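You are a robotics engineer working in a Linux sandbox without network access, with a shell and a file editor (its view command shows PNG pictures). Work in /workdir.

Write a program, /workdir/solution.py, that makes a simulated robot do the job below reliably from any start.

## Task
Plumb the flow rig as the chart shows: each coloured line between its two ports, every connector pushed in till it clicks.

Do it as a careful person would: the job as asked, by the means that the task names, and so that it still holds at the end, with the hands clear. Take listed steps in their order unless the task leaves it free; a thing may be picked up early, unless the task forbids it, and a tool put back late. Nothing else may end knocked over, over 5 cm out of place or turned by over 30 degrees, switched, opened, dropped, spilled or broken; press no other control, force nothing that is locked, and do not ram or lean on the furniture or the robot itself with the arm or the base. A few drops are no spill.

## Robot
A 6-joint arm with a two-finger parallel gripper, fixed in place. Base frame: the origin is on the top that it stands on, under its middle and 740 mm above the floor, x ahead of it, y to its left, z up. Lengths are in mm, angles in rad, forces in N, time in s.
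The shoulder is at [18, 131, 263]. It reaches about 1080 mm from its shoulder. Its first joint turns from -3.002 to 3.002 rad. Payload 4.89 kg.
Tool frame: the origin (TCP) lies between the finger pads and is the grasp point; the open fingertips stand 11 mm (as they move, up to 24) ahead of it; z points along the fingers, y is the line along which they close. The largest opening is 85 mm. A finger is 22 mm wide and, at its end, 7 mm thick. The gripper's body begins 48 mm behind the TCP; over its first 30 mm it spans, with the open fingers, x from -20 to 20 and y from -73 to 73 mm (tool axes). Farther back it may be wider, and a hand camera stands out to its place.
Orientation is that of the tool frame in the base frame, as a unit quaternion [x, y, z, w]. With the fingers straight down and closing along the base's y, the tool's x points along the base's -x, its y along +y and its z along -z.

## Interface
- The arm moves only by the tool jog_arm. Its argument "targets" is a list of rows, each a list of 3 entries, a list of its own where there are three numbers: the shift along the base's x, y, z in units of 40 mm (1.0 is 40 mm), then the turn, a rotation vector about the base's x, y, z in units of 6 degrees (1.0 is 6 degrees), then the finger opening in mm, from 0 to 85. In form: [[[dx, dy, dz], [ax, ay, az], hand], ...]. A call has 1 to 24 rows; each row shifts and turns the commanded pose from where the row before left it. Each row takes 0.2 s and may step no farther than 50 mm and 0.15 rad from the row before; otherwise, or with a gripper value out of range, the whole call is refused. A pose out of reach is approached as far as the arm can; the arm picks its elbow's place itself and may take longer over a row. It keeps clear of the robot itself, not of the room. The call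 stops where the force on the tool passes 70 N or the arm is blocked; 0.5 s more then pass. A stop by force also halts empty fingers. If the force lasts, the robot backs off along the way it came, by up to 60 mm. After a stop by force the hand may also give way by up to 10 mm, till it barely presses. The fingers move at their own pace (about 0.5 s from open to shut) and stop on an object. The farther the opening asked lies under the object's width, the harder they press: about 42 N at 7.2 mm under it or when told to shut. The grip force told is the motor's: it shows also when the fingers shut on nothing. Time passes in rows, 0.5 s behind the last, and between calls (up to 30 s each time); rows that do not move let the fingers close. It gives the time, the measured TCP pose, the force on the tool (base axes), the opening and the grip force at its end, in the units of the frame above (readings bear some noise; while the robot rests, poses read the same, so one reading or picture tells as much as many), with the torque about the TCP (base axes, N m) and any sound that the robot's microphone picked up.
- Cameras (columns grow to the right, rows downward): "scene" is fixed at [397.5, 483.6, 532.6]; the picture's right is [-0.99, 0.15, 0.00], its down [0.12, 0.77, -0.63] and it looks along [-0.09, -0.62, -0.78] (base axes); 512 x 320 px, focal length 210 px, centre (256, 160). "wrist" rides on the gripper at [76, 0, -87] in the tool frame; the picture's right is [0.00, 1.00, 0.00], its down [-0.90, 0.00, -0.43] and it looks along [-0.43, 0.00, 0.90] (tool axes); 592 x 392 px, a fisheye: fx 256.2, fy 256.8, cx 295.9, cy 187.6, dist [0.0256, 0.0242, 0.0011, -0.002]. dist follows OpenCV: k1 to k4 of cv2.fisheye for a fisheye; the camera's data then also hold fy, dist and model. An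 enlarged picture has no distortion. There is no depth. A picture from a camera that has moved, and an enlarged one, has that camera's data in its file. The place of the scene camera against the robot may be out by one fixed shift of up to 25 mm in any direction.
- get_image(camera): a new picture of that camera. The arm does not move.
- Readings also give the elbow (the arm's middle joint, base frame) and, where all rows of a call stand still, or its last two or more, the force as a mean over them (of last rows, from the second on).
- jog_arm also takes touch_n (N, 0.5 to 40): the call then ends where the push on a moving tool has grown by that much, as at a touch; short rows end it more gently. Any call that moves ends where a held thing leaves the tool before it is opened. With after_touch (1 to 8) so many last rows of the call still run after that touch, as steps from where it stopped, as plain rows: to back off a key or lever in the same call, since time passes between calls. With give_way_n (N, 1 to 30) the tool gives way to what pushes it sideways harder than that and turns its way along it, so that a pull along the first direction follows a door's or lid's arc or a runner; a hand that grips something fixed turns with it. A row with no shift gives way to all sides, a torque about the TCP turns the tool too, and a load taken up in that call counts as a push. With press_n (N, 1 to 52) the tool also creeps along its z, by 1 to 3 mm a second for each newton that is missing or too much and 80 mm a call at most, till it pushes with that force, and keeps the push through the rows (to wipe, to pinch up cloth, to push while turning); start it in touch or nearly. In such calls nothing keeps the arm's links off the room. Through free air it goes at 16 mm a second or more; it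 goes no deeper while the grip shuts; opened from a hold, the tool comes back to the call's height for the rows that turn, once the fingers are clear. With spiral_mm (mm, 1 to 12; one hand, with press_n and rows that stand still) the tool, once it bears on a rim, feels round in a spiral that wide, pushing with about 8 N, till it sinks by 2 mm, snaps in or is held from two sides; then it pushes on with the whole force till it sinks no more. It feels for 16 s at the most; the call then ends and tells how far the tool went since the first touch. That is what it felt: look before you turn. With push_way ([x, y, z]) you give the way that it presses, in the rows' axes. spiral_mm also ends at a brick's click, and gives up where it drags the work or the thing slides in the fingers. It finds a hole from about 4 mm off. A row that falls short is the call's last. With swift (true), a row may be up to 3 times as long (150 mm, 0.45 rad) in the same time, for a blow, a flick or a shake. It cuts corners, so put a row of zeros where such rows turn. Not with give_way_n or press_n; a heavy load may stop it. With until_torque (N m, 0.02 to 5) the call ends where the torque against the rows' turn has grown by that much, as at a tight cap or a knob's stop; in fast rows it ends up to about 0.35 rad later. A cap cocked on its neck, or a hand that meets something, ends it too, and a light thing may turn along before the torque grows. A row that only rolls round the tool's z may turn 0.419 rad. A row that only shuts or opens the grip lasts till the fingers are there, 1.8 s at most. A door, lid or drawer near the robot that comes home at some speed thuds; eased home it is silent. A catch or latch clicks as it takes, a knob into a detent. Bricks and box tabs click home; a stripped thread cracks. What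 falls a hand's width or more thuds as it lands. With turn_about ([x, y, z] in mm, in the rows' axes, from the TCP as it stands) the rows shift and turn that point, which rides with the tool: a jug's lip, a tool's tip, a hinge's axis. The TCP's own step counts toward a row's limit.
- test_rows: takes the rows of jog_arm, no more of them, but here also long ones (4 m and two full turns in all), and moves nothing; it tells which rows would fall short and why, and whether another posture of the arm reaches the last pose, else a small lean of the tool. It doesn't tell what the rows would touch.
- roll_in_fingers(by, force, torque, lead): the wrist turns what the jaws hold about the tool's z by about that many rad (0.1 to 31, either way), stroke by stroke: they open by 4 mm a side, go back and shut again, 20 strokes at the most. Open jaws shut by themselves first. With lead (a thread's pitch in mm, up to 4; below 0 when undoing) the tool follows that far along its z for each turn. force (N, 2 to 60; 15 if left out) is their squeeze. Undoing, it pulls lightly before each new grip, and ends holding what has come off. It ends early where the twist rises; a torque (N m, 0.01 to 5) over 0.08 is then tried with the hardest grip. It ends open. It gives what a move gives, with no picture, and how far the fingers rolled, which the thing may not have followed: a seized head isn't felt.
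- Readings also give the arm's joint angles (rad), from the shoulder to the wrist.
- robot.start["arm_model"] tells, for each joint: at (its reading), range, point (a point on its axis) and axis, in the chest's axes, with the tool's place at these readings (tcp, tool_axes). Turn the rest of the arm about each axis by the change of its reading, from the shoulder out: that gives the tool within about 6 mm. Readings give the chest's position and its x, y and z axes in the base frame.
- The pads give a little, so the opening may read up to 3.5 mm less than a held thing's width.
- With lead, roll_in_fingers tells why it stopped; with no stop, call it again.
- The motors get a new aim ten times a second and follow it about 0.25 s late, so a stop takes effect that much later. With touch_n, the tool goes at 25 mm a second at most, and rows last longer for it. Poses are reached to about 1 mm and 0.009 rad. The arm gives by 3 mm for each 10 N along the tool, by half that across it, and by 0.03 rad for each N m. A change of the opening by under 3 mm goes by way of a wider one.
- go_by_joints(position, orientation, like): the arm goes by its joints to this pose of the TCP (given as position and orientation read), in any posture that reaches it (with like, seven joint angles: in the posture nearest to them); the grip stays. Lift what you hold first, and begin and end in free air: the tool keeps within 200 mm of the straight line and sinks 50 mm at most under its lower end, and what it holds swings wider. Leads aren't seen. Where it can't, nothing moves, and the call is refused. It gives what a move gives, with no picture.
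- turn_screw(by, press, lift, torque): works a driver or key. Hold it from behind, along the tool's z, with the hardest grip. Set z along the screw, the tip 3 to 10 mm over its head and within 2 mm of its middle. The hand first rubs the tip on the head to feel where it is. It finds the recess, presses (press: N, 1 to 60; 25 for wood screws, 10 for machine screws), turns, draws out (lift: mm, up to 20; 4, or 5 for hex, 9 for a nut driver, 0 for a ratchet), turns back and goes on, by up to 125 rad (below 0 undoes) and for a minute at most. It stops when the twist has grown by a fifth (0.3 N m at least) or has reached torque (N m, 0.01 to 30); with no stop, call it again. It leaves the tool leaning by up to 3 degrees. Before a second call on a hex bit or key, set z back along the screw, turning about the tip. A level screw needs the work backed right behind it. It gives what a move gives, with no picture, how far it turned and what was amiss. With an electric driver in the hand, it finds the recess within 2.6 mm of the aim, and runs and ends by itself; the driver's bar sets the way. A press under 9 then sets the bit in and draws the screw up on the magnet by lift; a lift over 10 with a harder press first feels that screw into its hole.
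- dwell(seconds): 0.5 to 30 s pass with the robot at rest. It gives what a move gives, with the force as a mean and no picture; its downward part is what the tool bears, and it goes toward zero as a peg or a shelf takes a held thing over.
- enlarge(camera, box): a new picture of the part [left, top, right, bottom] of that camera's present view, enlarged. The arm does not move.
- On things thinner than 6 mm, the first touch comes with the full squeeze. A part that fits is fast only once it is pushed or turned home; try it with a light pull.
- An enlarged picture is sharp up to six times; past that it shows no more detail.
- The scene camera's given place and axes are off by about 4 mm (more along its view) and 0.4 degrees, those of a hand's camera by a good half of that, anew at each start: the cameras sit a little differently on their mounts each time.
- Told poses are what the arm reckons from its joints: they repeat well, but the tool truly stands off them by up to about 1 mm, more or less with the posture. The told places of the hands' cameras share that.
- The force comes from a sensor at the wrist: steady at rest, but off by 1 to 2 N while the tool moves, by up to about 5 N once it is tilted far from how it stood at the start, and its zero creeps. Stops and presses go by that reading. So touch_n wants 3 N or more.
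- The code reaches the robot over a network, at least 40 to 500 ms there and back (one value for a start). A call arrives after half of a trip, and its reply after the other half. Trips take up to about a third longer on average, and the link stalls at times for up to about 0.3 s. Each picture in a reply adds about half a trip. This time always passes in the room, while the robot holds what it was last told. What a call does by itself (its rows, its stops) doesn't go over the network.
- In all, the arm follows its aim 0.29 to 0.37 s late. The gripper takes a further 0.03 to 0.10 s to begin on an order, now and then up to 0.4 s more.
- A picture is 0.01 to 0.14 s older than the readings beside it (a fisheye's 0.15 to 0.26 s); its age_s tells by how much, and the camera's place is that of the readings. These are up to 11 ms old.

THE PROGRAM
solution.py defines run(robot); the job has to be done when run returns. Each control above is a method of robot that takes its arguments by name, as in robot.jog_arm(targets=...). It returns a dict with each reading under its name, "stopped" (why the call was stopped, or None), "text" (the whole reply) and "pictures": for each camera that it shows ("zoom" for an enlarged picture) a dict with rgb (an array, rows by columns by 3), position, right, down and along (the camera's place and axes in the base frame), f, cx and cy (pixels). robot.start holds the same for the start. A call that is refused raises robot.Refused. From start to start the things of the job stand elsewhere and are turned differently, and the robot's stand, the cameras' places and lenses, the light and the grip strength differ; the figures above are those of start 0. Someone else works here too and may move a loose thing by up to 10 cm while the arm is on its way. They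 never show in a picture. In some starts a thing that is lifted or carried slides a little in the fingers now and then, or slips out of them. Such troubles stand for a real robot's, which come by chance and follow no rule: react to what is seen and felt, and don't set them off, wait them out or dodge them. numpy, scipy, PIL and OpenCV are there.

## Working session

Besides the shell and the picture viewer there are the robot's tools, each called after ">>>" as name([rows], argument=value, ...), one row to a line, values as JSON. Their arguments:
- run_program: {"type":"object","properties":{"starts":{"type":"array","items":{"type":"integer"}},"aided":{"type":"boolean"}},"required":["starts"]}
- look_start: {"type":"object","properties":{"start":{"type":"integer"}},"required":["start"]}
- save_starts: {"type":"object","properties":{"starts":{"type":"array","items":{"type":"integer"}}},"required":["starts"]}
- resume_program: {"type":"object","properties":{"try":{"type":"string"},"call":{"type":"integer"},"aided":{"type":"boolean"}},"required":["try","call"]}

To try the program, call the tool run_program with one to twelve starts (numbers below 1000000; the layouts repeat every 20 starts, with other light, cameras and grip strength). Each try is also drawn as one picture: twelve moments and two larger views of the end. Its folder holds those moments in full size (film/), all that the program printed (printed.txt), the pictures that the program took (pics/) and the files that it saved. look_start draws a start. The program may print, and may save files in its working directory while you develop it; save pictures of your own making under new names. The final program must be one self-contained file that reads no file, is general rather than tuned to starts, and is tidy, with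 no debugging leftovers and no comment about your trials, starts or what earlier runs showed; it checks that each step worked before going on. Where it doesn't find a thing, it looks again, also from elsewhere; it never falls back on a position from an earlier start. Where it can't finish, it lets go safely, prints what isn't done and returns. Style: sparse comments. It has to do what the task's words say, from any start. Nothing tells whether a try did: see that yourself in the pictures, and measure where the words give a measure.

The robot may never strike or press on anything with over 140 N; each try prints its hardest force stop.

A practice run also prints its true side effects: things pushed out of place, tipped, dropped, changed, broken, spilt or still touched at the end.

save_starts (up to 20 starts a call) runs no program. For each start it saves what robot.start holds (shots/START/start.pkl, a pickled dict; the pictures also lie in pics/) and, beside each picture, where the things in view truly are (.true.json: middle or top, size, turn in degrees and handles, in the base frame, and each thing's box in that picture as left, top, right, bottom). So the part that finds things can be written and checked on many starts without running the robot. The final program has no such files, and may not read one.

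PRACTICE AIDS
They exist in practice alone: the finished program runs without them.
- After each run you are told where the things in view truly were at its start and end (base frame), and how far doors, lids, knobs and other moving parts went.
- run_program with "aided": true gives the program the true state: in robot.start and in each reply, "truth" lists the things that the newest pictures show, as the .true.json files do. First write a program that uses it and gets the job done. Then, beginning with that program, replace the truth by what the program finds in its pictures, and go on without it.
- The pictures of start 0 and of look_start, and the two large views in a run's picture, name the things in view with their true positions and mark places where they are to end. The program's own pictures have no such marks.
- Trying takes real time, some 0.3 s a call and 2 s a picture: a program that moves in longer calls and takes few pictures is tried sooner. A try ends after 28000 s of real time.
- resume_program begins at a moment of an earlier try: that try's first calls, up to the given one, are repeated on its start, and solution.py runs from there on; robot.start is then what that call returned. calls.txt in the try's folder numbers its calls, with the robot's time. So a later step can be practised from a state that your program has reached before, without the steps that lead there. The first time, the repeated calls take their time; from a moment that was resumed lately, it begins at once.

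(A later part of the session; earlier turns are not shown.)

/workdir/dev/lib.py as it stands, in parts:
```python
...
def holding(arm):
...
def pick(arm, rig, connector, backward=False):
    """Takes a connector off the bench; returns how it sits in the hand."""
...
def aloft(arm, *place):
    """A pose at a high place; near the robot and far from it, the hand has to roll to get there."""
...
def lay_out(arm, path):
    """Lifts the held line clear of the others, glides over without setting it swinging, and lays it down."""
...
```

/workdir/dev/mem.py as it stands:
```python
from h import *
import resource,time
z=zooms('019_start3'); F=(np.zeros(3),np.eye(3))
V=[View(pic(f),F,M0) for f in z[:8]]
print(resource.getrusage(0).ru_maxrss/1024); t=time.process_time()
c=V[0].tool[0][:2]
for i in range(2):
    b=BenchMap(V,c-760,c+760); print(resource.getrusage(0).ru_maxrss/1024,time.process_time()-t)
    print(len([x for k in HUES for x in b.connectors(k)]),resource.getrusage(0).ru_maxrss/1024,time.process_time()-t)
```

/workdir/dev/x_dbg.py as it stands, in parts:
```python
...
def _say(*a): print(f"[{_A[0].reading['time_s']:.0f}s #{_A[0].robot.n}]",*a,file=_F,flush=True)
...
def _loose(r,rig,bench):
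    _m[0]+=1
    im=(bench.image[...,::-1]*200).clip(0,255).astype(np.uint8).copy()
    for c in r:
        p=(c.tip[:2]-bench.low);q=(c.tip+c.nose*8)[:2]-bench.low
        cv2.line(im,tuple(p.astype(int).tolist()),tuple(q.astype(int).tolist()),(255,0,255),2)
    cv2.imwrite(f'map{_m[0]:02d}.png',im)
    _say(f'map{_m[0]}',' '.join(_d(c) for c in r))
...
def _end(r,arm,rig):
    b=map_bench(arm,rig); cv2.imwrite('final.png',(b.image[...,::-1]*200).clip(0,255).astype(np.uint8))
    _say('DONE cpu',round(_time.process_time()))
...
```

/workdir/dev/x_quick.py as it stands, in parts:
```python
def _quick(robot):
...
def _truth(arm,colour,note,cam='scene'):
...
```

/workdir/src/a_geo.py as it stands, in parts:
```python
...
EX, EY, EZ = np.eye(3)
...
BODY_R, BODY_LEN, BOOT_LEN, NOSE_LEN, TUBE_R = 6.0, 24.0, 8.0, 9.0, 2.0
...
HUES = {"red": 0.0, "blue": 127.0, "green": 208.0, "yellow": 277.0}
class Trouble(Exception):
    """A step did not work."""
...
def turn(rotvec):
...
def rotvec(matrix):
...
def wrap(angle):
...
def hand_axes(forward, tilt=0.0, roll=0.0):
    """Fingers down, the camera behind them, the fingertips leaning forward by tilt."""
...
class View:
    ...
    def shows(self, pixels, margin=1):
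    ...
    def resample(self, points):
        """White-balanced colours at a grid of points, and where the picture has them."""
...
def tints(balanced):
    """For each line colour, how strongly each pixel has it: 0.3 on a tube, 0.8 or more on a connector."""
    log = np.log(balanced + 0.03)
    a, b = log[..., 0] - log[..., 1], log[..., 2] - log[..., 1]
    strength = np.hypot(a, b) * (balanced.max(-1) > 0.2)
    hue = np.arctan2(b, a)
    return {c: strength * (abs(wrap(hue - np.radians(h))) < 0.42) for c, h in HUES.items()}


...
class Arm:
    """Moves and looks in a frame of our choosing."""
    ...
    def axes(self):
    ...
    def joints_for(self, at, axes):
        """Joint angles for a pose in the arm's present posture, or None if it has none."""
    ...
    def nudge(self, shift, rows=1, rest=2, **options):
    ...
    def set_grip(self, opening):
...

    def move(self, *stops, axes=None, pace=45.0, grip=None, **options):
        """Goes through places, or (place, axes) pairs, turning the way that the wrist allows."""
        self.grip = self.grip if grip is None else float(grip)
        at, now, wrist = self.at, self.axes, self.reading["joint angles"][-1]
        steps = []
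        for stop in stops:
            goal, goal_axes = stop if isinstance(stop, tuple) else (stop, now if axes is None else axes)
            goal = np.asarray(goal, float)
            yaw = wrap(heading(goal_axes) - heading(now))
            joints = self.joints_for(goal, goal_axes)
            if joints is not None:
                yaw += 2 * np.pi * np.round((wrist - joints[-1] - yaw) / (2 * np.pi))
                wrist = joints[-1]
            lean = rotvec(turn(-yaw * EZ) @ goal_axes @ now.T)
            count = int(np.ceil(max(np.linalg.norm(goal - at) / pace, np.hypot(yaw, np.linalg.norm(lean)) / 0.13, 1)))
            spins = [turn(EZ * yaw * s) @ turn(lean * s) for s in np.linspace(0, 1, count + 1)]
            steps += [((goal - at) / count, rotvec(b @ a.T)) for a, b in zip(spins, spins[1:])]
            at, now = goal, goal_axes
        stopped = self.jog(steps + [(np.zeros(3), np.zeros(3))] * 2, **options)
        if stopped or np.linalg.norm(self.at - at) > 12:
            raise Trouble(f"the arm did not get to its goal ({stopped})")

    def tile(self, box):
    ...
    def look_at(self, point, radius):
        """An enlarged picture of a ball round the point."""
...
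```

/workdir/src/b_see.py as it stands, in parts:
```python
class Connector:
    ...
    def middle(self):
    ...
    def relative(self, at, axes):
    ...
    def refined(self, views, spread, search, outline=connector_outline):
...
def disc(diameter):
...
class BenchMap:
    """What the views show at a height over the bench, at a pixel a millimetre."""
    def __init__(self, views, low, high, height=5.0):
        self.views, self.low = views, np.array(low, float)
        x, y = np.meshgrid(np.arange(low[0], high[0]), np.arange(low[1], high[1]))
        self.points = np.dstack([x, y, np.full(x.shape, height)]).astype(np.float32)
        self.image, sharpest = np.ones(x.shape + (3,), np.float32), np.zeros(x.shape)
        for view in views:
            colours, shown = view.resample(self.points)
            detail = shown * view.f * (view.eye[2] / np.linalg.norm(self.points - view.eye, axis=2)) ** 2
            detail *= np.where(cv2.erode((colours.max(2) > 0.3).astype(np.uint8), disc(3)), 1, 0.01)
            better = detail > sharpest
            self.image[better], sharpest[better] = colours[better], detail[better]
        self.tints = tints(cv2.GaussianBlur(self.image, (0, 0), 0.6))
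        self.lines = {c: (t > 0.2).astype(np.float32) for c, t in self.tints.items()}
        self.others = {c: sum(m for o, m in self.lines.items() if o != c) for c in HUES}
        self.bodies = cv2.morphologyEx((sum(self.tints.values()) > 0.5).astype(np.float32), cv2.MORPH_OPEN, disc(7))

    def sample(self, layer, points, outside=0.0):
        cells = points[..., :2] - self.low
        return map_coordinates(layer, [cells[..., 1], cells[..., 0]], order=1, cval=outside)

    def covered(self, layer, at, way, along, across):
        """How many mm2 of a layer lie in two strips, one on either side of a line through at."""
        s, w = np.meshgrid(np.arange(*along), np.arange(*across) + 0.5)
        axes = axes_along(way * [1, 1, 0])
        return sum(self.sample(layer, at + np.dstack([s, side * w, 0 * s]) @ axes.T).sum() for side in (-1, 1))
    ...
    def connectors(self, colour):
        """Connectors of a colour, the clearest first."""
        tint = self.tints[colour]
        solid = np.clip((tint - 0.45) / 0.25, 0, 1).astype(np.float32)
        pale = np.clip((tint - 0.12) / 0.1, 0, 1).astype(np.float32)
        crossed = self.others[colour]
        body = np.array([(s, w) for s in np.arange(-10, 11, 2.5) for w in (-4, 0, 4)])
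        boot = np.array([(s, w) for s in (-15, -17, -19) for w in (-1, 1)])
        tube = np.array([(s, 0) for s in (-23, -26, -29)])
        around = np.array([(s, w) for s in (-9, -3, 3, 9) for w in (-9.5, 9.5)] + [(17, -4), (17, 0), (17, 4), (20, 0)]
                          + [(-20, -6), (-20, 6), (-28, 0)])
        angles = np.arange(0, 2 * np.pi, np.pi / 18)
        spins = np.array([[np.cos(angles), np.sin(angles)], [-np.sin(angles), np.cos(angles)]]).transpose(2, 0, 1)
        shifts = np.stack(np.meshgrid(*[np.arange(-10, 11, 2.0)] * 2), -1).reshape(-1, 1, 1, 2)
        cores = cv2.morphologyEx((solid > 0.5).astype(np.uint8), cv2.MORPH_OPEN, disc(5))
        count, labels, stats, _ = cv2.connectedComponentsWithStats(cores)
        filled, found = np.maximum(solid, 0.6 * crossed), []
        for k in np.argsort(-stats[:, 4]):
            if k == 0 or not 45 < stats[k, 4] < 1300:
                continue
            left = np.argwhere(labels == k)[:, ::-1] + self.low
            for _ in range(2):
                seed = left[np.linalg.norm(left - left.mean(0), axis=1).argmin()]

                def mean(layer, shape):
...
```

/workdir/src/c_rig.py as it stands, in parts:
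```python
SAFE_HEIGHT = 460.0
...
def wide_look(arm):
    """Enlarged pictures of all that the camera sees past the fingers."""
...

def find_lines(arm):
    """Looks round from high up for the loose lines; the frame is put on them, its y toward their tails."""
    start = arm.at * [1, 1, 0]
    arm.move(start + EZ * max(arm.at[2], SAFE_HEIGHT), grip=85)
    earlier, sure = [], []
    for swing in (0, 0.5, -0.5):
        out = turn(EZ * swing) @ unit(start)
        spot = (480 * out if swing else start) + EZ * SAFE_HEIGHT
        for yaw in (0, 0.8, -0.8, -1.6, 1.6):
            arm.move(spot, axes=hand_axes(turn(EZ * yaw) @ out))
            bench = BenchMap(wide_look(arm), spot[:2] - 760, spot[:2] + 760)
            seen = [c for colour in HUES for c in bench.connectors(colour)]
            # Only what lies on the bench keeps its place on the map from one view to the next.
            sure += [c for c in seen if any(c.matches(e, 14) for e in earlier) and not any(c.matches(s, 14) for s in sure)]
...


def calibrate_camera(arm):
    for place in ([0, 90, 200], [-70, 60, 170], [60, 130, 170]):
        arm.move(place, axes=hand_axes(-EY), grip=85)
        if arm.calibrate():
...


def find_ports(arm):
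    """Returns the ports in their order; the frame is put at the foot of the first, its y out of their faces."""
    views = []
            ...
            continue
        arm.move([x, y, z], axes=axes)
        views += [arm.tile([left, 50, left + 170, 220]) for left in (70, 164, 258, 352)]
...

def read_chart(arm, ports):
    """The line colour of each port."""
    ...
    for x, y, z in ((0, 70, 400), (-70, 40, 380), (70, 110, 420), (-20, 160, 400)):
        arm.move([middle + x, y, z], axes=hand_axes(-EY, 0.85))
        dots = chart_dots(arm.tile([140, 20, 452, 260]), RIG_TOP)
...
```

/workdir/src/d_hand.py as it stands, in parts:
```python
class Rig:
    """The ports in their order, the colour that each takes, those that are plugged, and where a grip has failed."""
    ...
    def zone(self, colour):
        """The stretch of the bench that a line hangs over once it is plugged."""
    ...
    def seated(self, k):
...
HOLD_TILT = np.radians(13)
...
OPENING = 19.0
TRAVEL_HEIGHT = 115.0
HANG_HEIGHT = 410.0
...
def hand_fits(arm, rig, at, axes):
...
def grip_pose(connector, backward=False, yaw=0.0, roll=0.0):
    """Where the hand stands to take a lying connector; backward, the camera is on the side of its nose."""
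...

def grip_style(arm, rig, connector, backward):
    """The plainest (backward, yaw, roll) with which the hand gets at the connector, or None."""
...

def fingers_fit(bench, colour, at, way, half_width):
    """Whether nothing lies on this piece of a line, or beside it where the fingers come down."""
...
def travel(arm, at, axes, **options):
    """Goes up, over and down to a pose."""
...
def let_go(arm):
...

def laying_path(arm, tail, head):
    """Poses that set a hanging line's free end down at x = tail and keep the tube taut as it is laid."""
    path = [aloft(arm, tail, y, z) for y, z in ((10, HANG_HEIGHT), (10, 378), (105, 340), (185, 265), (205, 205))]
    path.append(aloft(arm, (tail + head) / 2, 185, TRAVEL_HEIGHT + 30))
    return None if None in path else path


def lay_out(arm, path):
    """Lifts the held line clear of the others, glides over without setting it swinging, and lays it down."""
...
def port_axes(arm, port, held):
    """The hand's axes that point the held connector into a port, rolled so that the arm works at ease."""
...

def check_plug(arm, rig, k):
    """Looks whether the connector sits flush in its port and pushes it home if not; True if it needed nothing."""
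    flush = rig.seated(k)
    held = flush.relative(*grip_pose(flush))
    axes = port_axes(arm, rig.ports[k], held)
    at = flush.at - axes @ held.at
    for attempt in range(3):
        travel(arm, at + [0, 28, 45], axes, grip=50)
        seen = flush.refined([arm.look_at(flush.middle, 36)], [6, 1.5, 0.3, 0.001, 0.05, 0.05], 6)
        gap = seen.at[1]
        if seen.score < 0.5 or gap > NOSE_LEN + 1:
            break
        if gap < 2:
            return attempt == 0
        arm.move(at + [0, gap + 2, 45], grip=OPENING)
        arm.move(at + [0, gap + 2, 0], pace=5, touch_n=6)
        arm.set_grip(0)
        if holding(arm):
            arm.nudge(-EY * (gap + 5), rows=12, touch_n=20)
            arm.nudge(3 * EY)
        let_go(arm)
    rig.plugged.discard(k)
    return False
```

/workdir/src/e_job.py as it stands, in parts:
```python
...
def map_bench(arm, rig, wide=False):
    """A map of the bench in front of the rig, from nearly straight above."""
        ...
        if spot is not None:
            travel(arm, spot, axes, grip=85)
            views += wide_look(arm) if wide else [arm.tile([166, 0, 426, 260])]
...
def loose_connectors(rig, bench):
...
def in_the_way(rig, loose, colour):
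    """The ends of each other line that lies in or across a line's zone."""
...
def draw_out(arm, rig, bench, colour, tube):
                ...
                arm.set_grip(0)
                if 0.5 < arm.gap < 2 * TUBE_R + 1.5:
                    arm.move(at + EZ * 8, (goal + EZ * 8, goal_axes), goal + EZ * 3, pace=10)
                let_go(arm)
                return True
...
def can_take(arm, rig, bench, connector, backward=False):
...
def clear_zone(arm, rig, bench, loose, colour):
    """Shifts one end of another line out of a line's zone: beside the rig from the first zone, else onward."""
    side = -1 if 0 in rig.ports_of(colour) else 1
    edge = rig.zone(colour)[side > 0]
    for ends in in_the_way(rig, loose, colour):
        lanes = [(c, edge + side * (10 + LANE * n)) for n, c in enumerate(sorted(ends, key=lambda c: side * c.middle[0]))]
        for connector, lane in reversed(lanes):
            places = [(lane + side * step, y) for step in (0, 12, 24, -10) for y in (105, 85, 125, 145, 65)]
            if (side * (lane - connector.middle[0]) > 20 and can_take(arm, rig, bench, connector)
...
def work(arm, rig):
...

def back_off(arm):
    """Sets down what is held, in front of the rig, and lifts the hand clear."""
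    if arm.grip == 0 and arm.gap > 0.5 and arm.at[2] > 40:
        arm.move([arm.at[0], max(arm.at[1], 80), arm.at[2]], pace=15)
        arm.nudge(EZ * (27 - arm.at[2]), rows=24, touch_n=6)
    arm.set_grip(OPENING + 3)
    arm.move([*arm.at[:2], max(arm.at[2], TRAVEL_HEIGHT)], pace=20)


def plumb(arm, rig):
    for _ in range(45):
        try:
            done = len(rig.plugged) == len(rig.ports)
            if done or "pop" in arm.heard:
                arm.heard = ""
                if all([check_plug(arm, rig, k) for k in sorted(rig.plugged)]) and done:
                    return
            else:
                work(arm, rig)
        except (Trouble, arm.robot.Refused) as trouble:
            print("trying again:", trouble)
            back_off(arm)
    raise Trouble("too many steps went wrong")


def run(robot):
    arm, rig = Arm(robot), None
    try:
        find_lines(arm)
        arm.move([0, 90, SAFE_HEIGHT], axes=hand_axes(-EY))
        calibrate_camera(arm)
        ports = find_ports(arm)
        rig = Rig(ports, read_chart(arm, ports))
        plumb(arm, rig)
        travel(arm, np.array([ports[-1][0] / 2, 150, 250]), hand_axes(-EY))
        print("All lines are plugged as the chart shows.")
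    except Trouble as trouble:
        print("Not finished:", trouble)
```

View /workdir/dev/a.png

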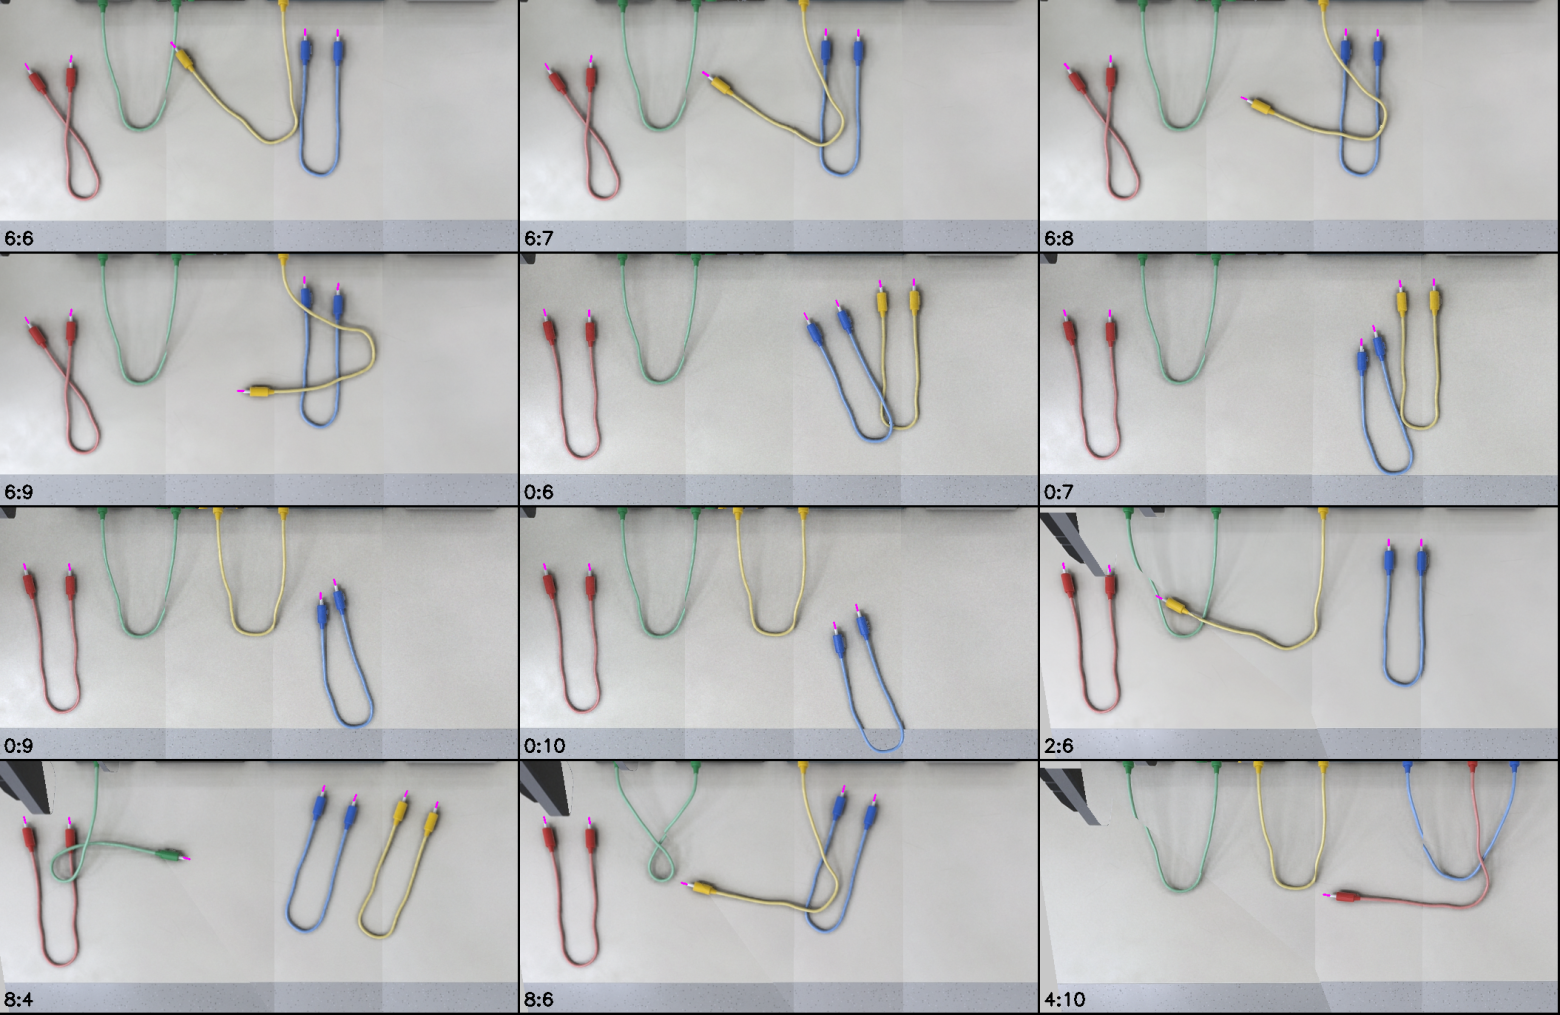

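```bash
cd /workdir && python3 - <<'E'
p='src/b_see.py'; s=open(p).read()
a=s.index('        self.views, self.low = views'); b=s.index('    def sample(')
s=s[:a]+'''        self.views, self.low = views, np.array(low, float)
        xs, ys = np.arange(low[0], high[0]), np.arange(low[1], high[1])
        strips = [self.strip(xs, part, height) for part in np.array_split(ys, len(ys) // 200 + 1)]
        self.image = cv2.GaussianBlur(np.vstack(strips), (0, 0), 0.6)
        self.tints = tints(self.image)
        self.lines = {c: (t > 0.2).astype(np.uint8) for c, t in self.tints.items()}
        self.others = {c: sum(m for o, m in self.lines.items() if o != c) for c in HUES}
        self.bodies = cv2.morphologyEx((sum(self.tints.values()) > 0.5).astype(np.uint8), cv2.MORPH_OPEN, disc(7))

    def strip(self, xs, ys, height):
        """Each spot's colour from the view that shows it in most detail, unless the dark hand hides it there."""
        x, y = np.meshgrid(xs, ys)
        points = np.dstack([x, y, np.full(x.shape, height)])
        image, sharpest = np.ones(points.shape, np.float32), np.zeros(x.shape)
        for view in self.views:
            colours, shown = view.resample(points)
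            detail = shown * view.f * view.eye[2] ** 2 / np.sum((points - view.eye) ** 2, axis=2)
            detail *= np.where(cv2.erode((colours.max(2) > 0.3).astype(np.uint8), disc(3)), 1, 0.01)
            better = detail > sharpest
            image[better], sharpest[better] = colours[better], detail[better]
        return image

'''+s[b:]
s=s.replace("return map_coordinates(layer, [cells[..., 1], cells[..., 0]], order=1, cval=outside)","return map_coordinates(layer, [cells[..., 1], cells[..., 0]], np.float32, order=1)")
s=s.replace("def sample(self, layer, points, outside=0.0):","def sample(self, layer, points):")
s=s.replace("        crossed = self.others[colour]\n","        crossed = np.float32(0.6) * self.others[colour]\n").replace("0.6 * crossed","crossed")
open(p,'w').write(s)
p='src/a_geo.py'; s=open(p).read()
s=s.replace("(abs(wrap(hue - np.radians(h))) < 0.42)","(abs(wrap(hue - np.float32(np.radians(h)))) < 0.42)")
open(p,'w').write(s)
p='src/c_rig.py'; s=open(p).read()
s=s.replace('''            bench = BenchMap(wide_look(arm), spot[:2] - 760, spot[:2] + 760)
            seen = [c for colour in HUES for c in bench.connectors(colour)]
''','''            seen = connectors_round(arm, spot)
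''')
s=s.replace('''def find_lines(''','''def connectors_round(arm, spot):
    bench = BenchMap(wide_look(arm), spot[:2] - 760, spot[:2] + 760)
    return [c for colour in HUES for c in bench.connectors(colour)]


def find_lines(''')
open(p,'w').write(s)
p='src/e_job.py'; s=open(p).read()
s=s.replace('''                if 0.5 < arm.gap < 2 * TUBE_R + 1.5:
''','''                if 0.5 < arm.gap < 2 * TUBE_R + 1.5:
                    rig.missed.pop()
''')
open(p,'w').write(s)
E
sed -i 's/^    b=BenchMap/    b=None; b=BenchMap/' dev/mem.py; dev/mk.sh; (cd dev; python3 mem.py)
cat > dev/x_exp1.py <<'E'

VAR={
'A':[(10,378,0),(50,340,0),(170,220,0),(170,150,.5)],
'C':[(0,378,0),(80,345,0),(140,280,0),(160,200,0),(150,145,.5)],
'D':[(0,378,0),(70,350,0),(125,290,0),(130,220,.2)],
'E':[(0,378,0),(80,345,-.2),(140,280,-.3),(150,200,0),(150,145,.5)],
'F':[(0,378,0),(80,345,.2),(140,280,.6),(140,200,1)],
'G':[(0,378,0),(80,345,0),(140,270,0),(140,130,0)],
}
def run(robot):
    arm,rig=_quick(robot); sd=None
    for rep in range(2):
     for name,var in VAR.items():
      try:
        if not holding(arm):
            bench=map_bench(arm,rig); loose=loose_connectors(rig,bench)
            c=max((c for c in loose if c.colour=='red' and can_take(arm,rig,bench,c)),key=lambda c:c.middle[0])
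            held=pick(arm,rig,c)
        ut,up=(10,105) if rep==0 else (0,130)
        path=[aloft(arm,ut,var[0][0],410)]+[aloft(arm,ut+(up-ut)*k,y,z) for y,z,k in var]
        lay_out(arm,[aloft(arm,300,40,410)]*2); lay_out2(arm,path)
        arm.move(aloft(arm,up,95,115),aloft(arm,up,40,65),pace=25); _truth(arm,'red',f'RES {name} {ut} {up}')
      except Trouble as t:
        _say('TROUBLE',t,arm.at)
def lay_out2(arm,path):
    at, axes, (goal, goal_axes) = arm.at, arm.axes, path[0]
    shares = np.linspace(0, 1, 21)[1:]
    arm.move(*[(at + (goal - at) * s, turn(rotvec(goal_axes @ axes.T) * s) @ axes)
               for s in shares - np.sin(2 * np.pi * shares) / (2 * np.pi)], pace=49)
    arm.move(*path[1:], pace=20)
E
dev/mk.sh dev/x_log.py dev/x_dbg.py dev/x_quick.py dev/x_exp1.py
```

```text
121.30859375
297.2421875 3.6148007930000006
13 297.2421875 4.001137163
298.17578125 7.17056246
13 298.17578125 7.513402839
```

>>> run_program(starts=[3,13,16,4,11,19], aided=true)

```text
start 3: the program ran to its end; ended at 361 s after 123 calls; force stops 0; side effects: rig red line a is still touched; picture: runs/020_start3/film.png
truly, at the start (base frame, mm): blue line middle [816.0, 50.0, 3.0]; blue luer connector middle [865.0, -39.0, 6.0], turned -164.0 degrees; blue luer connector middle [823.0, -52.0, 6.0], turned -164.0 degrees; red line middle [463.0, 10.0, 3.0]; red luer connector middle [514.0, -79.0, 6.0], turned -162.0 degrees; red luer connector middle [472.0, -92.0, 6.0], turned -162.0 degrees; yellow line middle [964.0, 65.0, 3.0]; yellow luer connector middle [964.0, -38.0, 6.0], turned 168.0 degrees; yellow luer connector middle [921.0, -29.0, 6.0], turned 168.0 degrees; green line middle [658.0, 38.0, 3.0]; green luer connector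 middle [707.0, -53.0, 6.0], turned -164.0 degrees; green luer connector middle [664.0, -65.0, 6.0], turned -164.0 degrees
truly, at the end (base frame, mm): blue line middle [816.0, 50.0, 3.0]; blue luer connector middle [865.0, -39.0, 6.0], turned -164.0 degrees; blue luer connector middle [825.0, -52.0, 6.0], turned -164.0 degrees; red line middle [559.0, 8.0, 10.0]; red luer connector middle [604.0, -105.0, 47.0], turned 177.0 degrees; red luer connector middle [463.0, -56.0, 6.0], turned 155.0 degrees; yellow line middle [964.0, 65.0, 3.0]; green line middle [662.0, 39.0, 3.0]; green luer connector middle [707.0, -53.0, 6.0], turned -164.0 degrees; green luer connector middle [666.0, -64.0, 6.0], turned -170.0 degrees; plumbing chart middle [766.0, -378.0, 193.0], turned 177.0 degrees

start 13: the program ran to its end; ended at 305 s after 106 calls; force stops 0; side effects: rig red line a is still touched; picture: runs/020_start13/film.png
truly, at the start (base frame, mm): blue line middle [847.0, 69.0, 3.0]; blue luer connector middle [861.0, -33.0, 6.0], turned 176.0 degrees; blue luer connector middle [818.0, -29.0, 6.0], turned 176.0 degrees; red line middle [462.0, 13.0, 3.0]; red luer connector middle [516.0, -75.0, 6.0], turned -161.0 degrees; red luer connector middle [474.0, -90.0, 6.0], turned -161.0 degrees; yellow line middle [900.0, 1.0, 3.0]; yellow luer connector middle [900.0, -100.0, 6.0], turned 173.0 degrees; yellow luer connector middle [857.0, -94.0, 6.0], turned 173.0 degrees; green line middle [722.0, 3.0, 3.0]; green luer connector middle [695.0, -97.0, 6.0], turned 152.0 degrees; green luer connector middle [656.0, -76.0, 6.0], turned 152.0 degrees; plumbing chart middle [817.0, -384.0, 193.0], turned 179.0 degrees
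truly, at the end (base frame, mm): blue line middle [847.0, 69.0, 3.0]; blue luer connector middle [861.0, -33.0, 6.0], turned 176.0 degrees; blue luer connector middle [818.0, -29.0, 6.0], turned 176.0 degrees; red line middle [572.0, 15.0, 12.0]; red luer connector middle [605.0, -105.0, 44.0], turned -180.0 degrees; red luer connector middle [467.0, -35.0, 6.0], turned 147.0 degrees; yellow line middle [900.0, 1.0, 3.0]; yellow luer connector middle [900.0, -100.0, 6.0], turned 173.0 degrees; yellow luer connector middle [857.0, -94.0, 6.0], turned 173.0 degrees; green line middle [722.0, 3.0, 3.0]; green luer connector middle [695.0, -97.0, 6.0], turned 152.0 degrees; green luer connector middle [656.0, -76.0, 6.0], turned 152.0 degrees; plumbing chart middle [817.0, -384.0, 193.0], turned 179.0 degrees

start 16: the program crashed; ended at 260 s after 88 calls; force stops 0; side effects: none; picture: runs/020_start16/film.png
truly, at the start (base frame, mm): blue line middle [751.0, 73.0, 3.0]; blue luer connector middle [754.0, -30.0, 6.0], turned -166.0 degrees; red line middle [551.0, 34.0, 3.0]; red luer connector middle [597.0, -58.0, 6.0], turned -166.0 degrees; red luer connector middle [554.0, -68.0, 6.0], turned -166.0 degrees; yellow line middle [833.0, 29.0, 3.0]; green line middle [689.0, 52.0, 3.0]; green luer connector middle [712.0, -49.0, 6.0], turned -180.0 degrees; green luer connector middle [668.0, -49.0, 6.0], turned -180.0 degrees
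truly, at the end (base frame, mm): blue line middle [751.0, 72.0, 3.0]; blue luer connector middle [788.0, -21.0, 6.0], turned -172.0 degrees; blue luer connector middle [754.0, -30.0, 6.0], turned -166.0 degrees; red line middle [900.0, -92.0, 9.0]; red luer connector middle [802.0, -59.0, 8.0], turned 59.0 degrees; red luer connector middle [819.0, -47.0, 8.0], turned 79.0 degrees; yellow line middle [834.0, 29.0, 3.0]; yellow luer connector middle [875.0, -65.0, 6.0], turned -168.0 degrees; yellow luer connector middle [844.0, -71.0, 6.0], turned -161.0 degrees; green line middle [700.0, 51.0, 3.0]; green luer connector middle [718.0, -48.0, 6.0], turned -179.0 degrees; green luer connector middle [704.0, -48.0, 6.0], turned -169.0 degrees; plumbing chart middle [744.0, -411.0, 193.0], turned 176.0 degrees
Traceback (most recent call last):
  File "solution.py", line 1304, in run
    c=max((c for c in loose if c.colour=='red' and can_take(arm,rig,bench,c)),key=lambda c:c.middle[0])
ValueError: max() iterable argument is empty

start 4: the program ran to its end; ended at 305 s after 106 calls; force stops 0; side effects: rig red line a is still touched; picture: runs/020_start4/film.png
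truly, at the start (base frame, mm): blue line middle [193.0, 591.0, 3.0]; blue luer connector middle [268.0, 521.0, 6.0], turned -145.0 degrees; blue luer connector middle [232.0, 496.0, 6.0], turned -145.0 degrees; red line middle [-43.0, 434.0, 3.0]; red luer connector middle [59.0, 421.0, 6.0], turned -109.0 degrees; red luer connector middle [45.0, 380.0, 6.0], turned -109.0 degrees; yellow line middle [182.0, 707.0, 3.0]; yellow luer connector middle [269.0, 653.0, 6.0], turned -134.0 degrees; yellow luer connector middle [239.0, 621.0, 6.0], turned -134.0 degrees; green line middle [36.0, 494.0, 3.0]; green luer connector middle [136.0, 469.0, 6.0], turned -117.0 degrees; green luer connector middle [116.0, 429.0, 6.0], turned -117.0 degrees; plumbing chart middle [419.0, 228.0, 193.0], turned -136.0 degrees
truly, at the end (base frame, mm): blue line middle [193.0, 591.0, 3.0]; blue luer connector middle [268.0, 521.0, 6.0], turned -145.0 degrees; blue luer connector middle [232.0, 496.0, 6.0], turned -145.0 degrees; red line middle [37.0, 409.0, 11.0]; red luer connector middle [150.0, 351.0, 42.0], turned -135.0 degrees; red luer connector middle [-9.0, 297.0, 6.0], turned -174.0 degrees; yellow line middle [182.0, 707.0, 3.0]; yellow luer connector middle [269.0, 653.0, 6.0], turned -134.0 degrees; yellow luer connector middle [239.0, 621.0, 6.0], turned -134.0 degrees; green line middle [37.0, 496.0, 3.0]; green luer connector middle [136.0, 469.0, 6.0], turned -117.0 degrees; green luer connector middle [118.0, 432.0, 6.0], turned -119.0 degrees; plumbing chart middle [422.0, 224.0, 193.0], turned -135.0 degrees

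start 11: the program ran to its end; ended at 305 s after 106 calls; force stops 0; side effects: rig red line a is still touched; picture: runs/020_start11/film.png
truly, at the start (base frame, mm): blue line middle [212.0, 586.0, 3.0]; blue luer connector middle [312.0, 563.0, 6.0], turned -115.0 degrees; blue luer connector middle [293.0, 524.0, 6.0], turned -115.0 degrees; red line middle [7.0, 457.0, 3.0]; red luer connector middle [70.0, 375.0, 6.0], turned -154.0 degrees; red luer connector middle [30.0, 356.0, 6.0], turned -154.0 degrees; yellow line middle [205.0, 713.0, 3.0]; yellow luer connector middle [275.0, 638.0, 6.0], turned -149.0 degrees; yellow luer connector middle [238.0, 616.0, 6.0], turned -149.0 degrees; green line middle [62.0, 543.0, 3.0]; green luer connector middle [159.0, 511.0, 6.0], turned -121.0 degrees; green luer connector middle [137.0, 473.0, 6.0], turned -121.0 degrees; plumbing chart middle [479.0, 257.0, 193.0], turned -138.0 degrees
truly, at the end (base frame, mm): blue line middle [212.0, 586.0, 3.0]; blue luer connector middle [312.0, 563.0, 6.0], turned -115.0 degrees; blue luer connector middle [293.0, 524.0, 6.0], turned -115.0 degrees; red line middle [43.0, 414.0, 11.0]; red luer connector middle [150.0, 350.0, 43.0], turned -136.0 degrees; red luer connector middle [-11.0, 305.0, 6.0], turned -179.0 degrees; yellow line middle [205.0, 713.0, 3.0]; yellow luer connector middle [275.0, 638.0, 6.0], turned -149.0 degrees; yellow luer connector middle [238.0, 616.0, 6.0], turned -149.0 degrees; green line middle [62.0, 543.0, 3.0]; green luer connector middle [159.0, 511.0, 6.0], turned -121.0 degrees; green luer connector middle [137.0, 473.0, 6.0], turned -121.0 degrees; plumbing chart middle [479.0, 257.0, 193.0], turned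 -138.0 degrees

start 19: the program ran to its end; ended at 306 s after 106 calls; force stops 0; side effects: rig red line a is still touched; picture: runs/020_start19/film.png
truly, at the start (base frame, mm): blue line middle [177.0, 582.0, 3.0]; blue luer connector middle [246.0, 507.0, 6.0], turned -150.0 degrees; blue luer connector middle [208.0, 485.0, 6.0], turned -150.0 degrees; red line middle [-67.0, 400.0, 3.0]; red luer connector middle [34.0, 381.0, 6.0], turned -113.0 degrees; red luer connector middle [17.0, 341.0, 6.0], turned -113.0 degrees; yellow line middle [275.0, 727.0, 3.0]; yellow luer connector middle [313.0, 631.0, 6.0], turned -171.0 degrees; yellow luer connector middle [269.0, 624.0, 6.0], turned -171.0 degrees; green line middle [67.0, 489.0, 3.0]; green luer connector middle [135.0, 411.0, 6.0], turned -151.0 degrees; green luer connector middle [96.0, 390.0, 6.0], turned -151.0 degrees
truly, at the end (base frame, mm): blue line middle [177.0, 582.0, 3.0]; blue luer connector middle [246.0, 507.0, 6.0], turned -150.0 degrees; blue luer connector middle [208.0, 485.0, 6.0], turned -150.0 degrees; red line middle [41.0, 413.0, 11.0]; red luer connector middle [150.0, 351.0, 44.0], turned -135.0 degrees; red luer connector middle [-18.0, 302.0, 6.0], turned 178.0 degrees; yellow line middle [275.0, 727.0, 3.0]; yellow luer connector middle [313.0, 631.0, 6.0], turned -171.0 degrees; yellow luer connector middle [269.0, 624.0, 6.0], turned -171.0 degrees; green line middle [71.0, 492.0, 3.0]; green luer connector middle [135.0, 411.0, 6.0], turned -151.0 degrees; green luer connector middle [116.0, 403.0, 6.0], turned -142.0 degrees; plumbing chart middle [444.0, 226.0, 193.0], turned -135.0 degrees
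```

```bash
cd /workdir && cat > dev/res.py <<'E'
import re,glob,sys,collections
T=collections.defaultdict(list)
for f in sorted(glob.glob(f'/workdir/runs/{sys.argv[1]}_start*/debug.txt')):
    s=int(f.split('start')[1].split('/')[0]); off=90 if s%20 in(0,1,3,6,10,12,13,16,18) else 45
    for l in open(f):
        if 'TROUBLE' in l: print(s,l.strip()[:200])
        m=re.search(r'RES (\w+ -?\d+ -?\d+)',l)
        if not m: continue
        for p,yaw in re.findall(r'\[([^\]]*)\] yaw (\S+)',l):
            p=[float(x) for x in p.split()]
            if p[2]<25: T[m[1]].append(f"({p[0]-int(m[1].split()[1]):4.0f},{p[1]:3.0f},{(float(yaw)+off+180)%360-180:4.0f})")
for k,v in T.items(): print(k,' '.join(v))
E
python3 dev/res.py 020; python3 dev/m.py 2 800 $(ls runs/020_start16/film/* | tail -4)
```

```text
16 [248s #80] TROUBLE the arm did not get to its goal (stopped in row 21: the held thing left the tool; the commanded pose is now the measured one) [299.6  40.2 410.3]
3 [146s #54] TROUBLE the arm did not get to its goal (stopped in row 4: the held thing left the tool; the commanded pose is now the measured one) [298.9  39.9 410.6]
A 10 105 ( -30, 90,-122) ( -11, 85,-114) ( -17, 91,-117) ( -30, 88,-121) (   5, 71,-101) ( -30, 86,-119)
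C 10 105 ( -29,102,-126) ( -82, 74,-126) ( -49, 65,-114) ( -18,118,-129) (  -7, 71,-102) ( -27, 95,-122)
D 10 105 ( -19,107,-126) ( -29, 39,-107) (  -2, 88,-113) ( -16,114,-126) (   0, 83,-108) ( -40, 85,-121)
E 10 105 ( -38,116,-133) ( -25, 79,-109) ( -17,103,-121) ( -29,126,-135) ( -34, 65,-106) ( -47, 97,-127)
F 10 105 (   2,116,-131) (   4,105,-121) (   5, 95,-117) (   0,116,-132) (  -1,109,-126)
G 10 105 ( -20,112,-128) ( -17,102,-117) (  -9, 90,-111) ( -31, 88,-120) ( -24,101,-120) ( -16,100,-123)
A 0 130 ( -17, 95,-128) (   0, 93,-117) (   3, 90,-116) ( -15, 94,-127) (  -4, 95,-118) ( -10, 94,-123)
C 0 130 ( -22,120,-138) (  -3,112,-126) (   2, 85,-114) ( -16,115,-134) (  -8,108,-125) ( -25,112,-133)
D 0 130 ( -26, 94,-130) (  -3,108,-124) ( -17,109,-132) (  -1,100,-120) (  -7,105,-127)
E 0 130 ( -56, 82,-134) ( -19,116,-131) ( -37,119,-141) ( -18,105,-126) ( -38,107,-136)
F 0 130 (  11,119,-134) (  26,112,-122) (   6,113,-134) (  21,100,-117) (   6,114,-136)
G 0 130 ( -17,114,-134) (  -8,103,-123) ( -24,116,-137) ( -12, 82,-115) ( -21,107,-129)
```

View /workdir/dev/a.png

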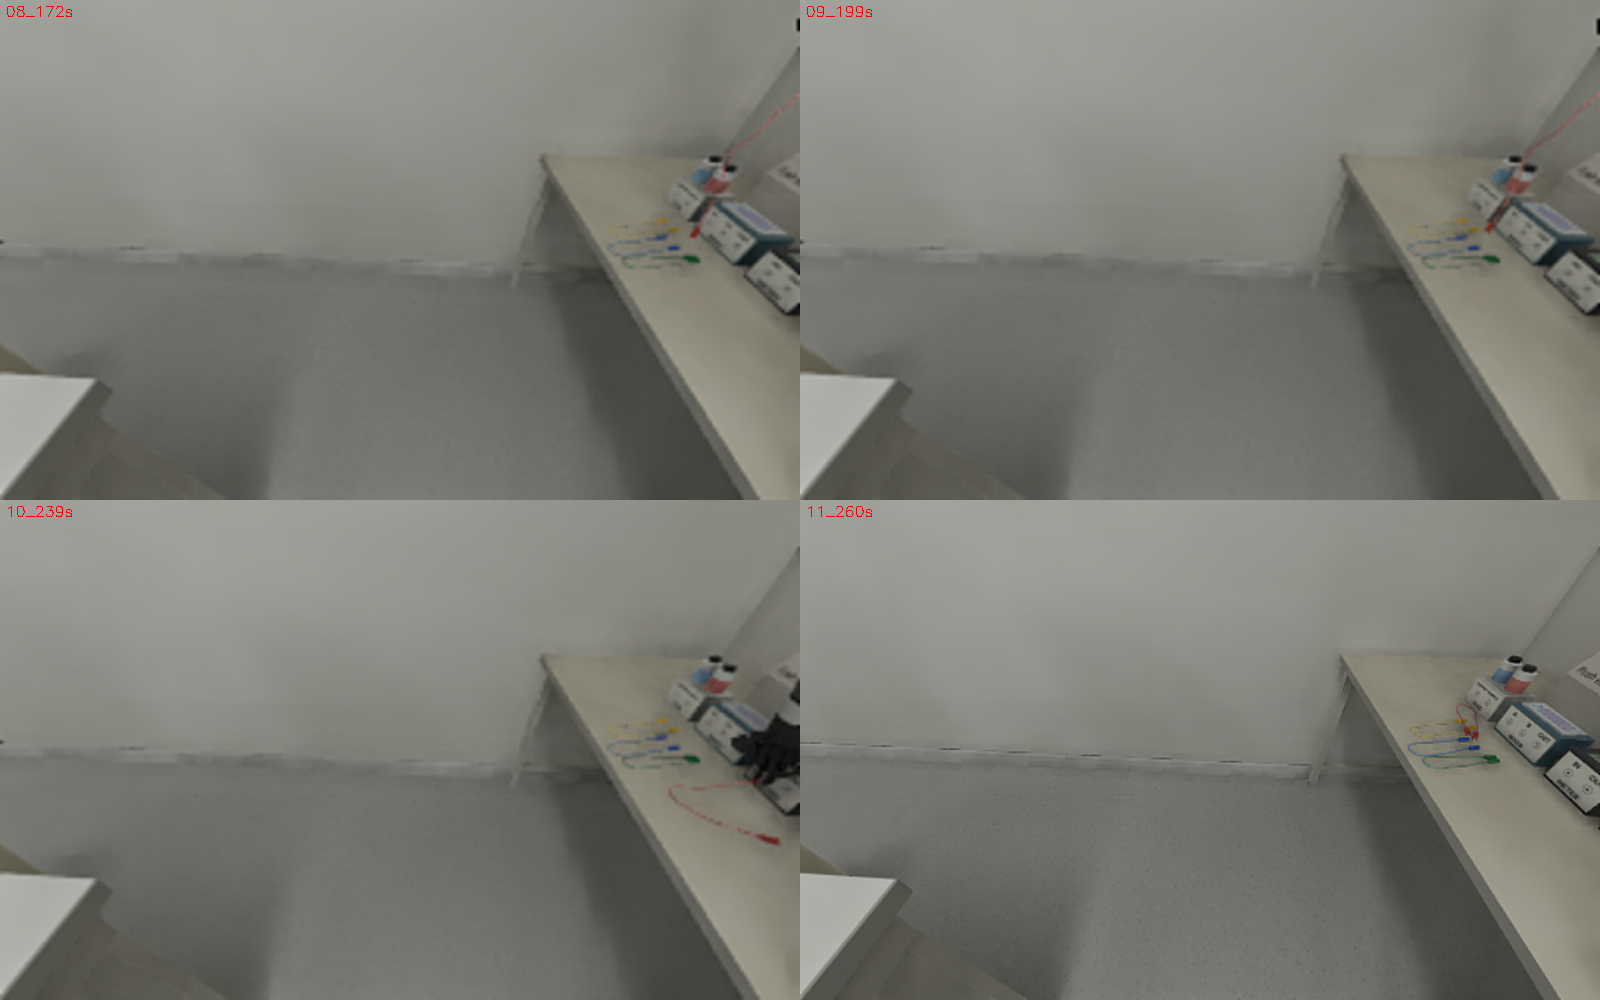

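```bash
cd /workdir && python3 - <<'E'
p='src/b_see.py'; s=open(p).read()
s=s.replace('''        strips = [self.strip(xs, part, height) for part in np.array_split(ys, len(ys) // 200 + 1)]
        self.image = cv2.GaussianBlur(np.vstack(strips), (0, 0), 0.6)
        self.tints = tints(self.image)
''','''        strips = [tints(self.strip(xs, part, height)) for part in np.array_split(ys, len(xs) * len(ys) // 200000 + 1)]
        self.tints = {c: np.vstack([s.pop(c) for s in strips]) for c in HUES}
''')
s=s.replace('''sharpest[better] = colours[better], detail[better]
        return image
''','''sharpest[better] = colours[better], detail[better]
        return cv2.GaussianBlur(image, (0, 0), 0.6)
''')
open(p,'w').write(s)

p='dev/x_dbg.py'; s=open(p).read()
s=s.replace("bench.image[","_img(bench)[").replace("b.image[","_img(b)[")
s=s.replace("_m=[0]\n","_m=[0]\ndef _img(b):\n    h,w=b.bodies.shape; return b.strip(b.low[0]+np.arange(w),b.low[1]+np.arange(h),5.0)\n")
open(p,'w').write(s)

p='src/a_geo.py'; s=open(p).read()
s=s.replace("def move(self, *stops, axes=None, pace=45.0, grip=None, **options):","def move(self, *stops, axes=None, pace=45.0, grip=None, exact=True, **options):")
s=s.replace('''        if stopped or np.linalg.norm(self.at - at) > 12:
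            raise Trouble(f"the arm did not get to its goal ({stopped})")
''','''        if stopped or exact and np.linalg.norm(self.at - at) > 12:
            raise Trouble(stopped or "the arm fell short of its goal")
''')
open(p,'w').write(s)

p='src/c_rig.py'; s=open(p).read()
s=s.replace("SAFE_HEIGHT), grip=85)","SAFE_HEIGHT), grip=85, exact=False)")
s=s.replace("axes=hand_axes(turn(EZ * yaw) @ out))","axes=hand_axes(turn(EZ * yaw) @ out), exact=False)")
s=s.replace("axes=hand_axes(-EY), grip=85)","axes=hand_axes(-EY), grip=85, exact=False)")
s=s.replace("arm.move([x, y, z], axes=axes)","arm.move([x, y, z], axes=axes, exact=False)")
s=s.replace("axes=hand_axes(-EY, 0.85))","axes=hand_axes(-EY, 0.85), exact=False)")
s=s.replace('''def calibrate_camera(arm):
''','''def calibrate_camera(arm):
    arm.move([0, 90, SAFE_HEIGHT], axes=hand_axes(-EY), exact=False)
''')
open(p,'w').write(s)

p='src/d_hand.py'; s=open(p).read()
a=s.index('def grip_style'); b=s.index('def fingers_fit')
s=s[:a]+'''def twists(arm, at, axes):
    """Whether the wrist has to go the long way round from a pose to face the rig."""
    here, facing = arm.joints_for(at, axes), arm.joints_for(at, hand_axes(-EY, HOLD_TILT))
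    return facing is not None and abs(here[-1] - facing[-1]) > np.pi


def grip_style(arm, rig, connector, backward):
    """The plainest (backward, yaw, roll) with which the hand gets at the connector, or None."""
    plainest = None
    for yaw, roll in ((0, 0), (0.15, 0), (-0.15, 0), (0, 0.1), (0, -0.1), (0, 0.2), (0, -0.2)):
        pose = grip_pose(connector, backward, yaw, roll)
        if hand_fits(arm, rig, *pose):
            if backward or not twists(arm, *pose):
                return backward, yaw, roll
            plainest = plainest or (backward, yaw, roll)
    return plainest


'''+s[b:]
a=s.index('def laying_path'); b=s.index('def lay_out')
s=s[:a]+'''def laying_path(arm, tail, head):
    """Poses that set a hanging line's free end down at x = tail and lay its tube round toward x = head."""
    path = [aloft(arm, tail + (head - tail) * share, y, z)
            for share, y, z in ((0, 25, HANG_HEIGHT), (0, 25, 378), (0.15, 65, 342), (0.55, 125, 270), (1, 135, 190))]
    return None if None in path else path


'''+s[b:]
a=s.index('def check_plug')
s=s[:a]+'''def check_plug(arm, rig, k):
    """Looks whether the connector sits flush in its port and pushes it home if not; True if it needed nothing."""
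    flush = rig.seated(k)
    held = flush.relative(*grip_pose(flush))
    axes = port_axes(arm, rig.ports[k], held)
    at, untouched = flush.at - axes @ held.at, True
    inward = np.sign(rig.ports[-1][0] / 2 - at[0])
    for aside in (0, 25, 0, 40):
        travel(arm, at + [inward * aside, 28, 45], axes, grip=50)
        seen = flush.refined([arm.look_at(flush.middle, 36)], [6, 1.5, 0.3, 0.001, 0.05, 0.05], 6)
        gap = seen.at[1]
        if seen.score < 0.5 or gap > NOSE_LEN + 1:
            continue
        if gap < 2:
            return untouched
        untouched = False
        arm.move(at + [0, gap + 2, 45], grip=OPENING)
        arm.move(at + [0, gap + 2, 0], pace=5, touch_n=6)
        arm.set_grip(0)
        if holding(arm):
            arm.nudge(-EY * (gap + 5), rows=12, touch_n=20)
            arm.nudge(3 * EY)
        let_go(arm)
    rig.plugged.discard(k)
    return False
'''
open(p,'w').write(s)

p='src/e_job.py'; s=open(p).read()
s=s.replace("travel(arm, spot, axes, grip=85)","travel(arm, spot, axes, grip=85, exact=False)")
s=s.replace('''    for ends in in_the_way(rig, loose, colour):
        lanes''','''    for ends in in_the_way(rig, loose, colour):
        if side > 0 and any(c.middle[0] > edge for c in ends):
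            continue
        lanes''')
s=s.replace('''    """Shifts one end of another line out of a line's zone: beside the rig from the first zone, else onward."""''',
'''    """Shifts an end of another line out of a line's zone.

    A line in the first zone is parked beside the rig. Elsewhere one free end is enough to lift a line out by.
    """''')
a=s.index('def back_off')
s=s[:a]+'''def back_off(arm):
    """Sets down what is held, in front of the rig, and lifts the hand clear."""
    if arm.grip == 0 and arm.gap > 1 and arm.at[2] > 40:
        arm.nudge(EY * max(0, 90 - arm.at[1]), rows=8)
        arm.nudge(EZ * (27 - arm.at[2]), rows=24, touch_n=6)
    arm.set_grip(OPENING + 3)
    arm.nudge(EZ * max(0, TRAVEL_HEIGHT - arm.at[2]), rows=6)


def plumb(arm, rig):
    for _ in range(50):
        try:
            done = len(rig.plugged) == len(rig.ports)
            if done or "pop" in arm.heard:
                arm.heard = ""
                if all([check_plug(arm, rig, k) for k in sorted(rig.plugged)]) and done:
                    return
            else:
                work(arm, rig)
        except (Trouble, arm.robot.Refused) as trouble:
            print("Looking again:", trouble)
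            back_off(arm)
    left = ", ".join(f"{colour} in port {k + 1}" for k, colour in enumerate(rig.colours) if k not in rig.plugged)
    raise Trouble(f"still to plug: {left}" if left else "not every connector was seen to sit flush")


def run(robot):
    arm = Arm(robot)
    try:
        find_lines(arm)
        calibrate_camera(arm)
        ports = find_ports(arm)
        plumb(arm, Rig(ports, read_chart(arm, ports)))
        travel(arm, np.array([ports[-1][0] / 2, 150, 250]), hand_axes(-EY), exact=False)
        print("All lines are plugged as the chart shows.")
    except (Trouble, robot.Refused) as trouble:
        print("The rig is not plumbed:", trouble)
'''
open(p,'w').write(s)
E
dev/mk.sh; (cd dev; python3 mem.py); dev/mk.sh dev/x_log.py dev/x_dbg.py
cat > dev/sum.py <<'E'
import re,glob,sys
for f in sorted(glob.glob(f'/workdir/runs/{sys.argv[1]}_start*/debug.txt'),key=lambda d:int(d.split('start')[1].split('/')[0])):
    s=f.split('start')[1].split('/')[0]
    if len(sys.argv)>2 and s not in sys.argv[2:]: continue
    out=[];m=0
    for l in open(f):
        t,l=l.split('] ',1); l=l.strip()
        if l.startswith('map'): m=l.split()[0][3:]
        elif l.startswith('pick'): out.append(f'{m}:'+l[5:].replace('d)',')').replace(' backward','b'))
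        elif l.startswith('plug'): out.append('>'+l[5:])
        elif l.startswith('put_down'): out.append('v')
        elif l.startswith('lay_out'): out.append('L'+str(round(float(l.split('[')[1].split()[0]))))
        elif l.startswith('depth'):
            if 'snap' not in l or float(l.split()[1])<8: out.append('!'+l)
        elif l.startswith('feel None'): out.append('!feel')
        elif l.startswith(('close','held','low','feel','rig')): pass
        elif l.startswith('DONE'): out.append('DONE'+t.split()[0][1:])
        else: out.append(f'{{{m}:'+l[:70].replace('TROUBLE ','!').replace('; the commanded pose is','')+'}')
    print(s,' '.join(out))
E
```

```text
121.29296875
193.6484375 3.1373096560000002
13 228.328125 3.6943175420000003
228.328125 6.67116658
13 229.23046875 7.055454179
```

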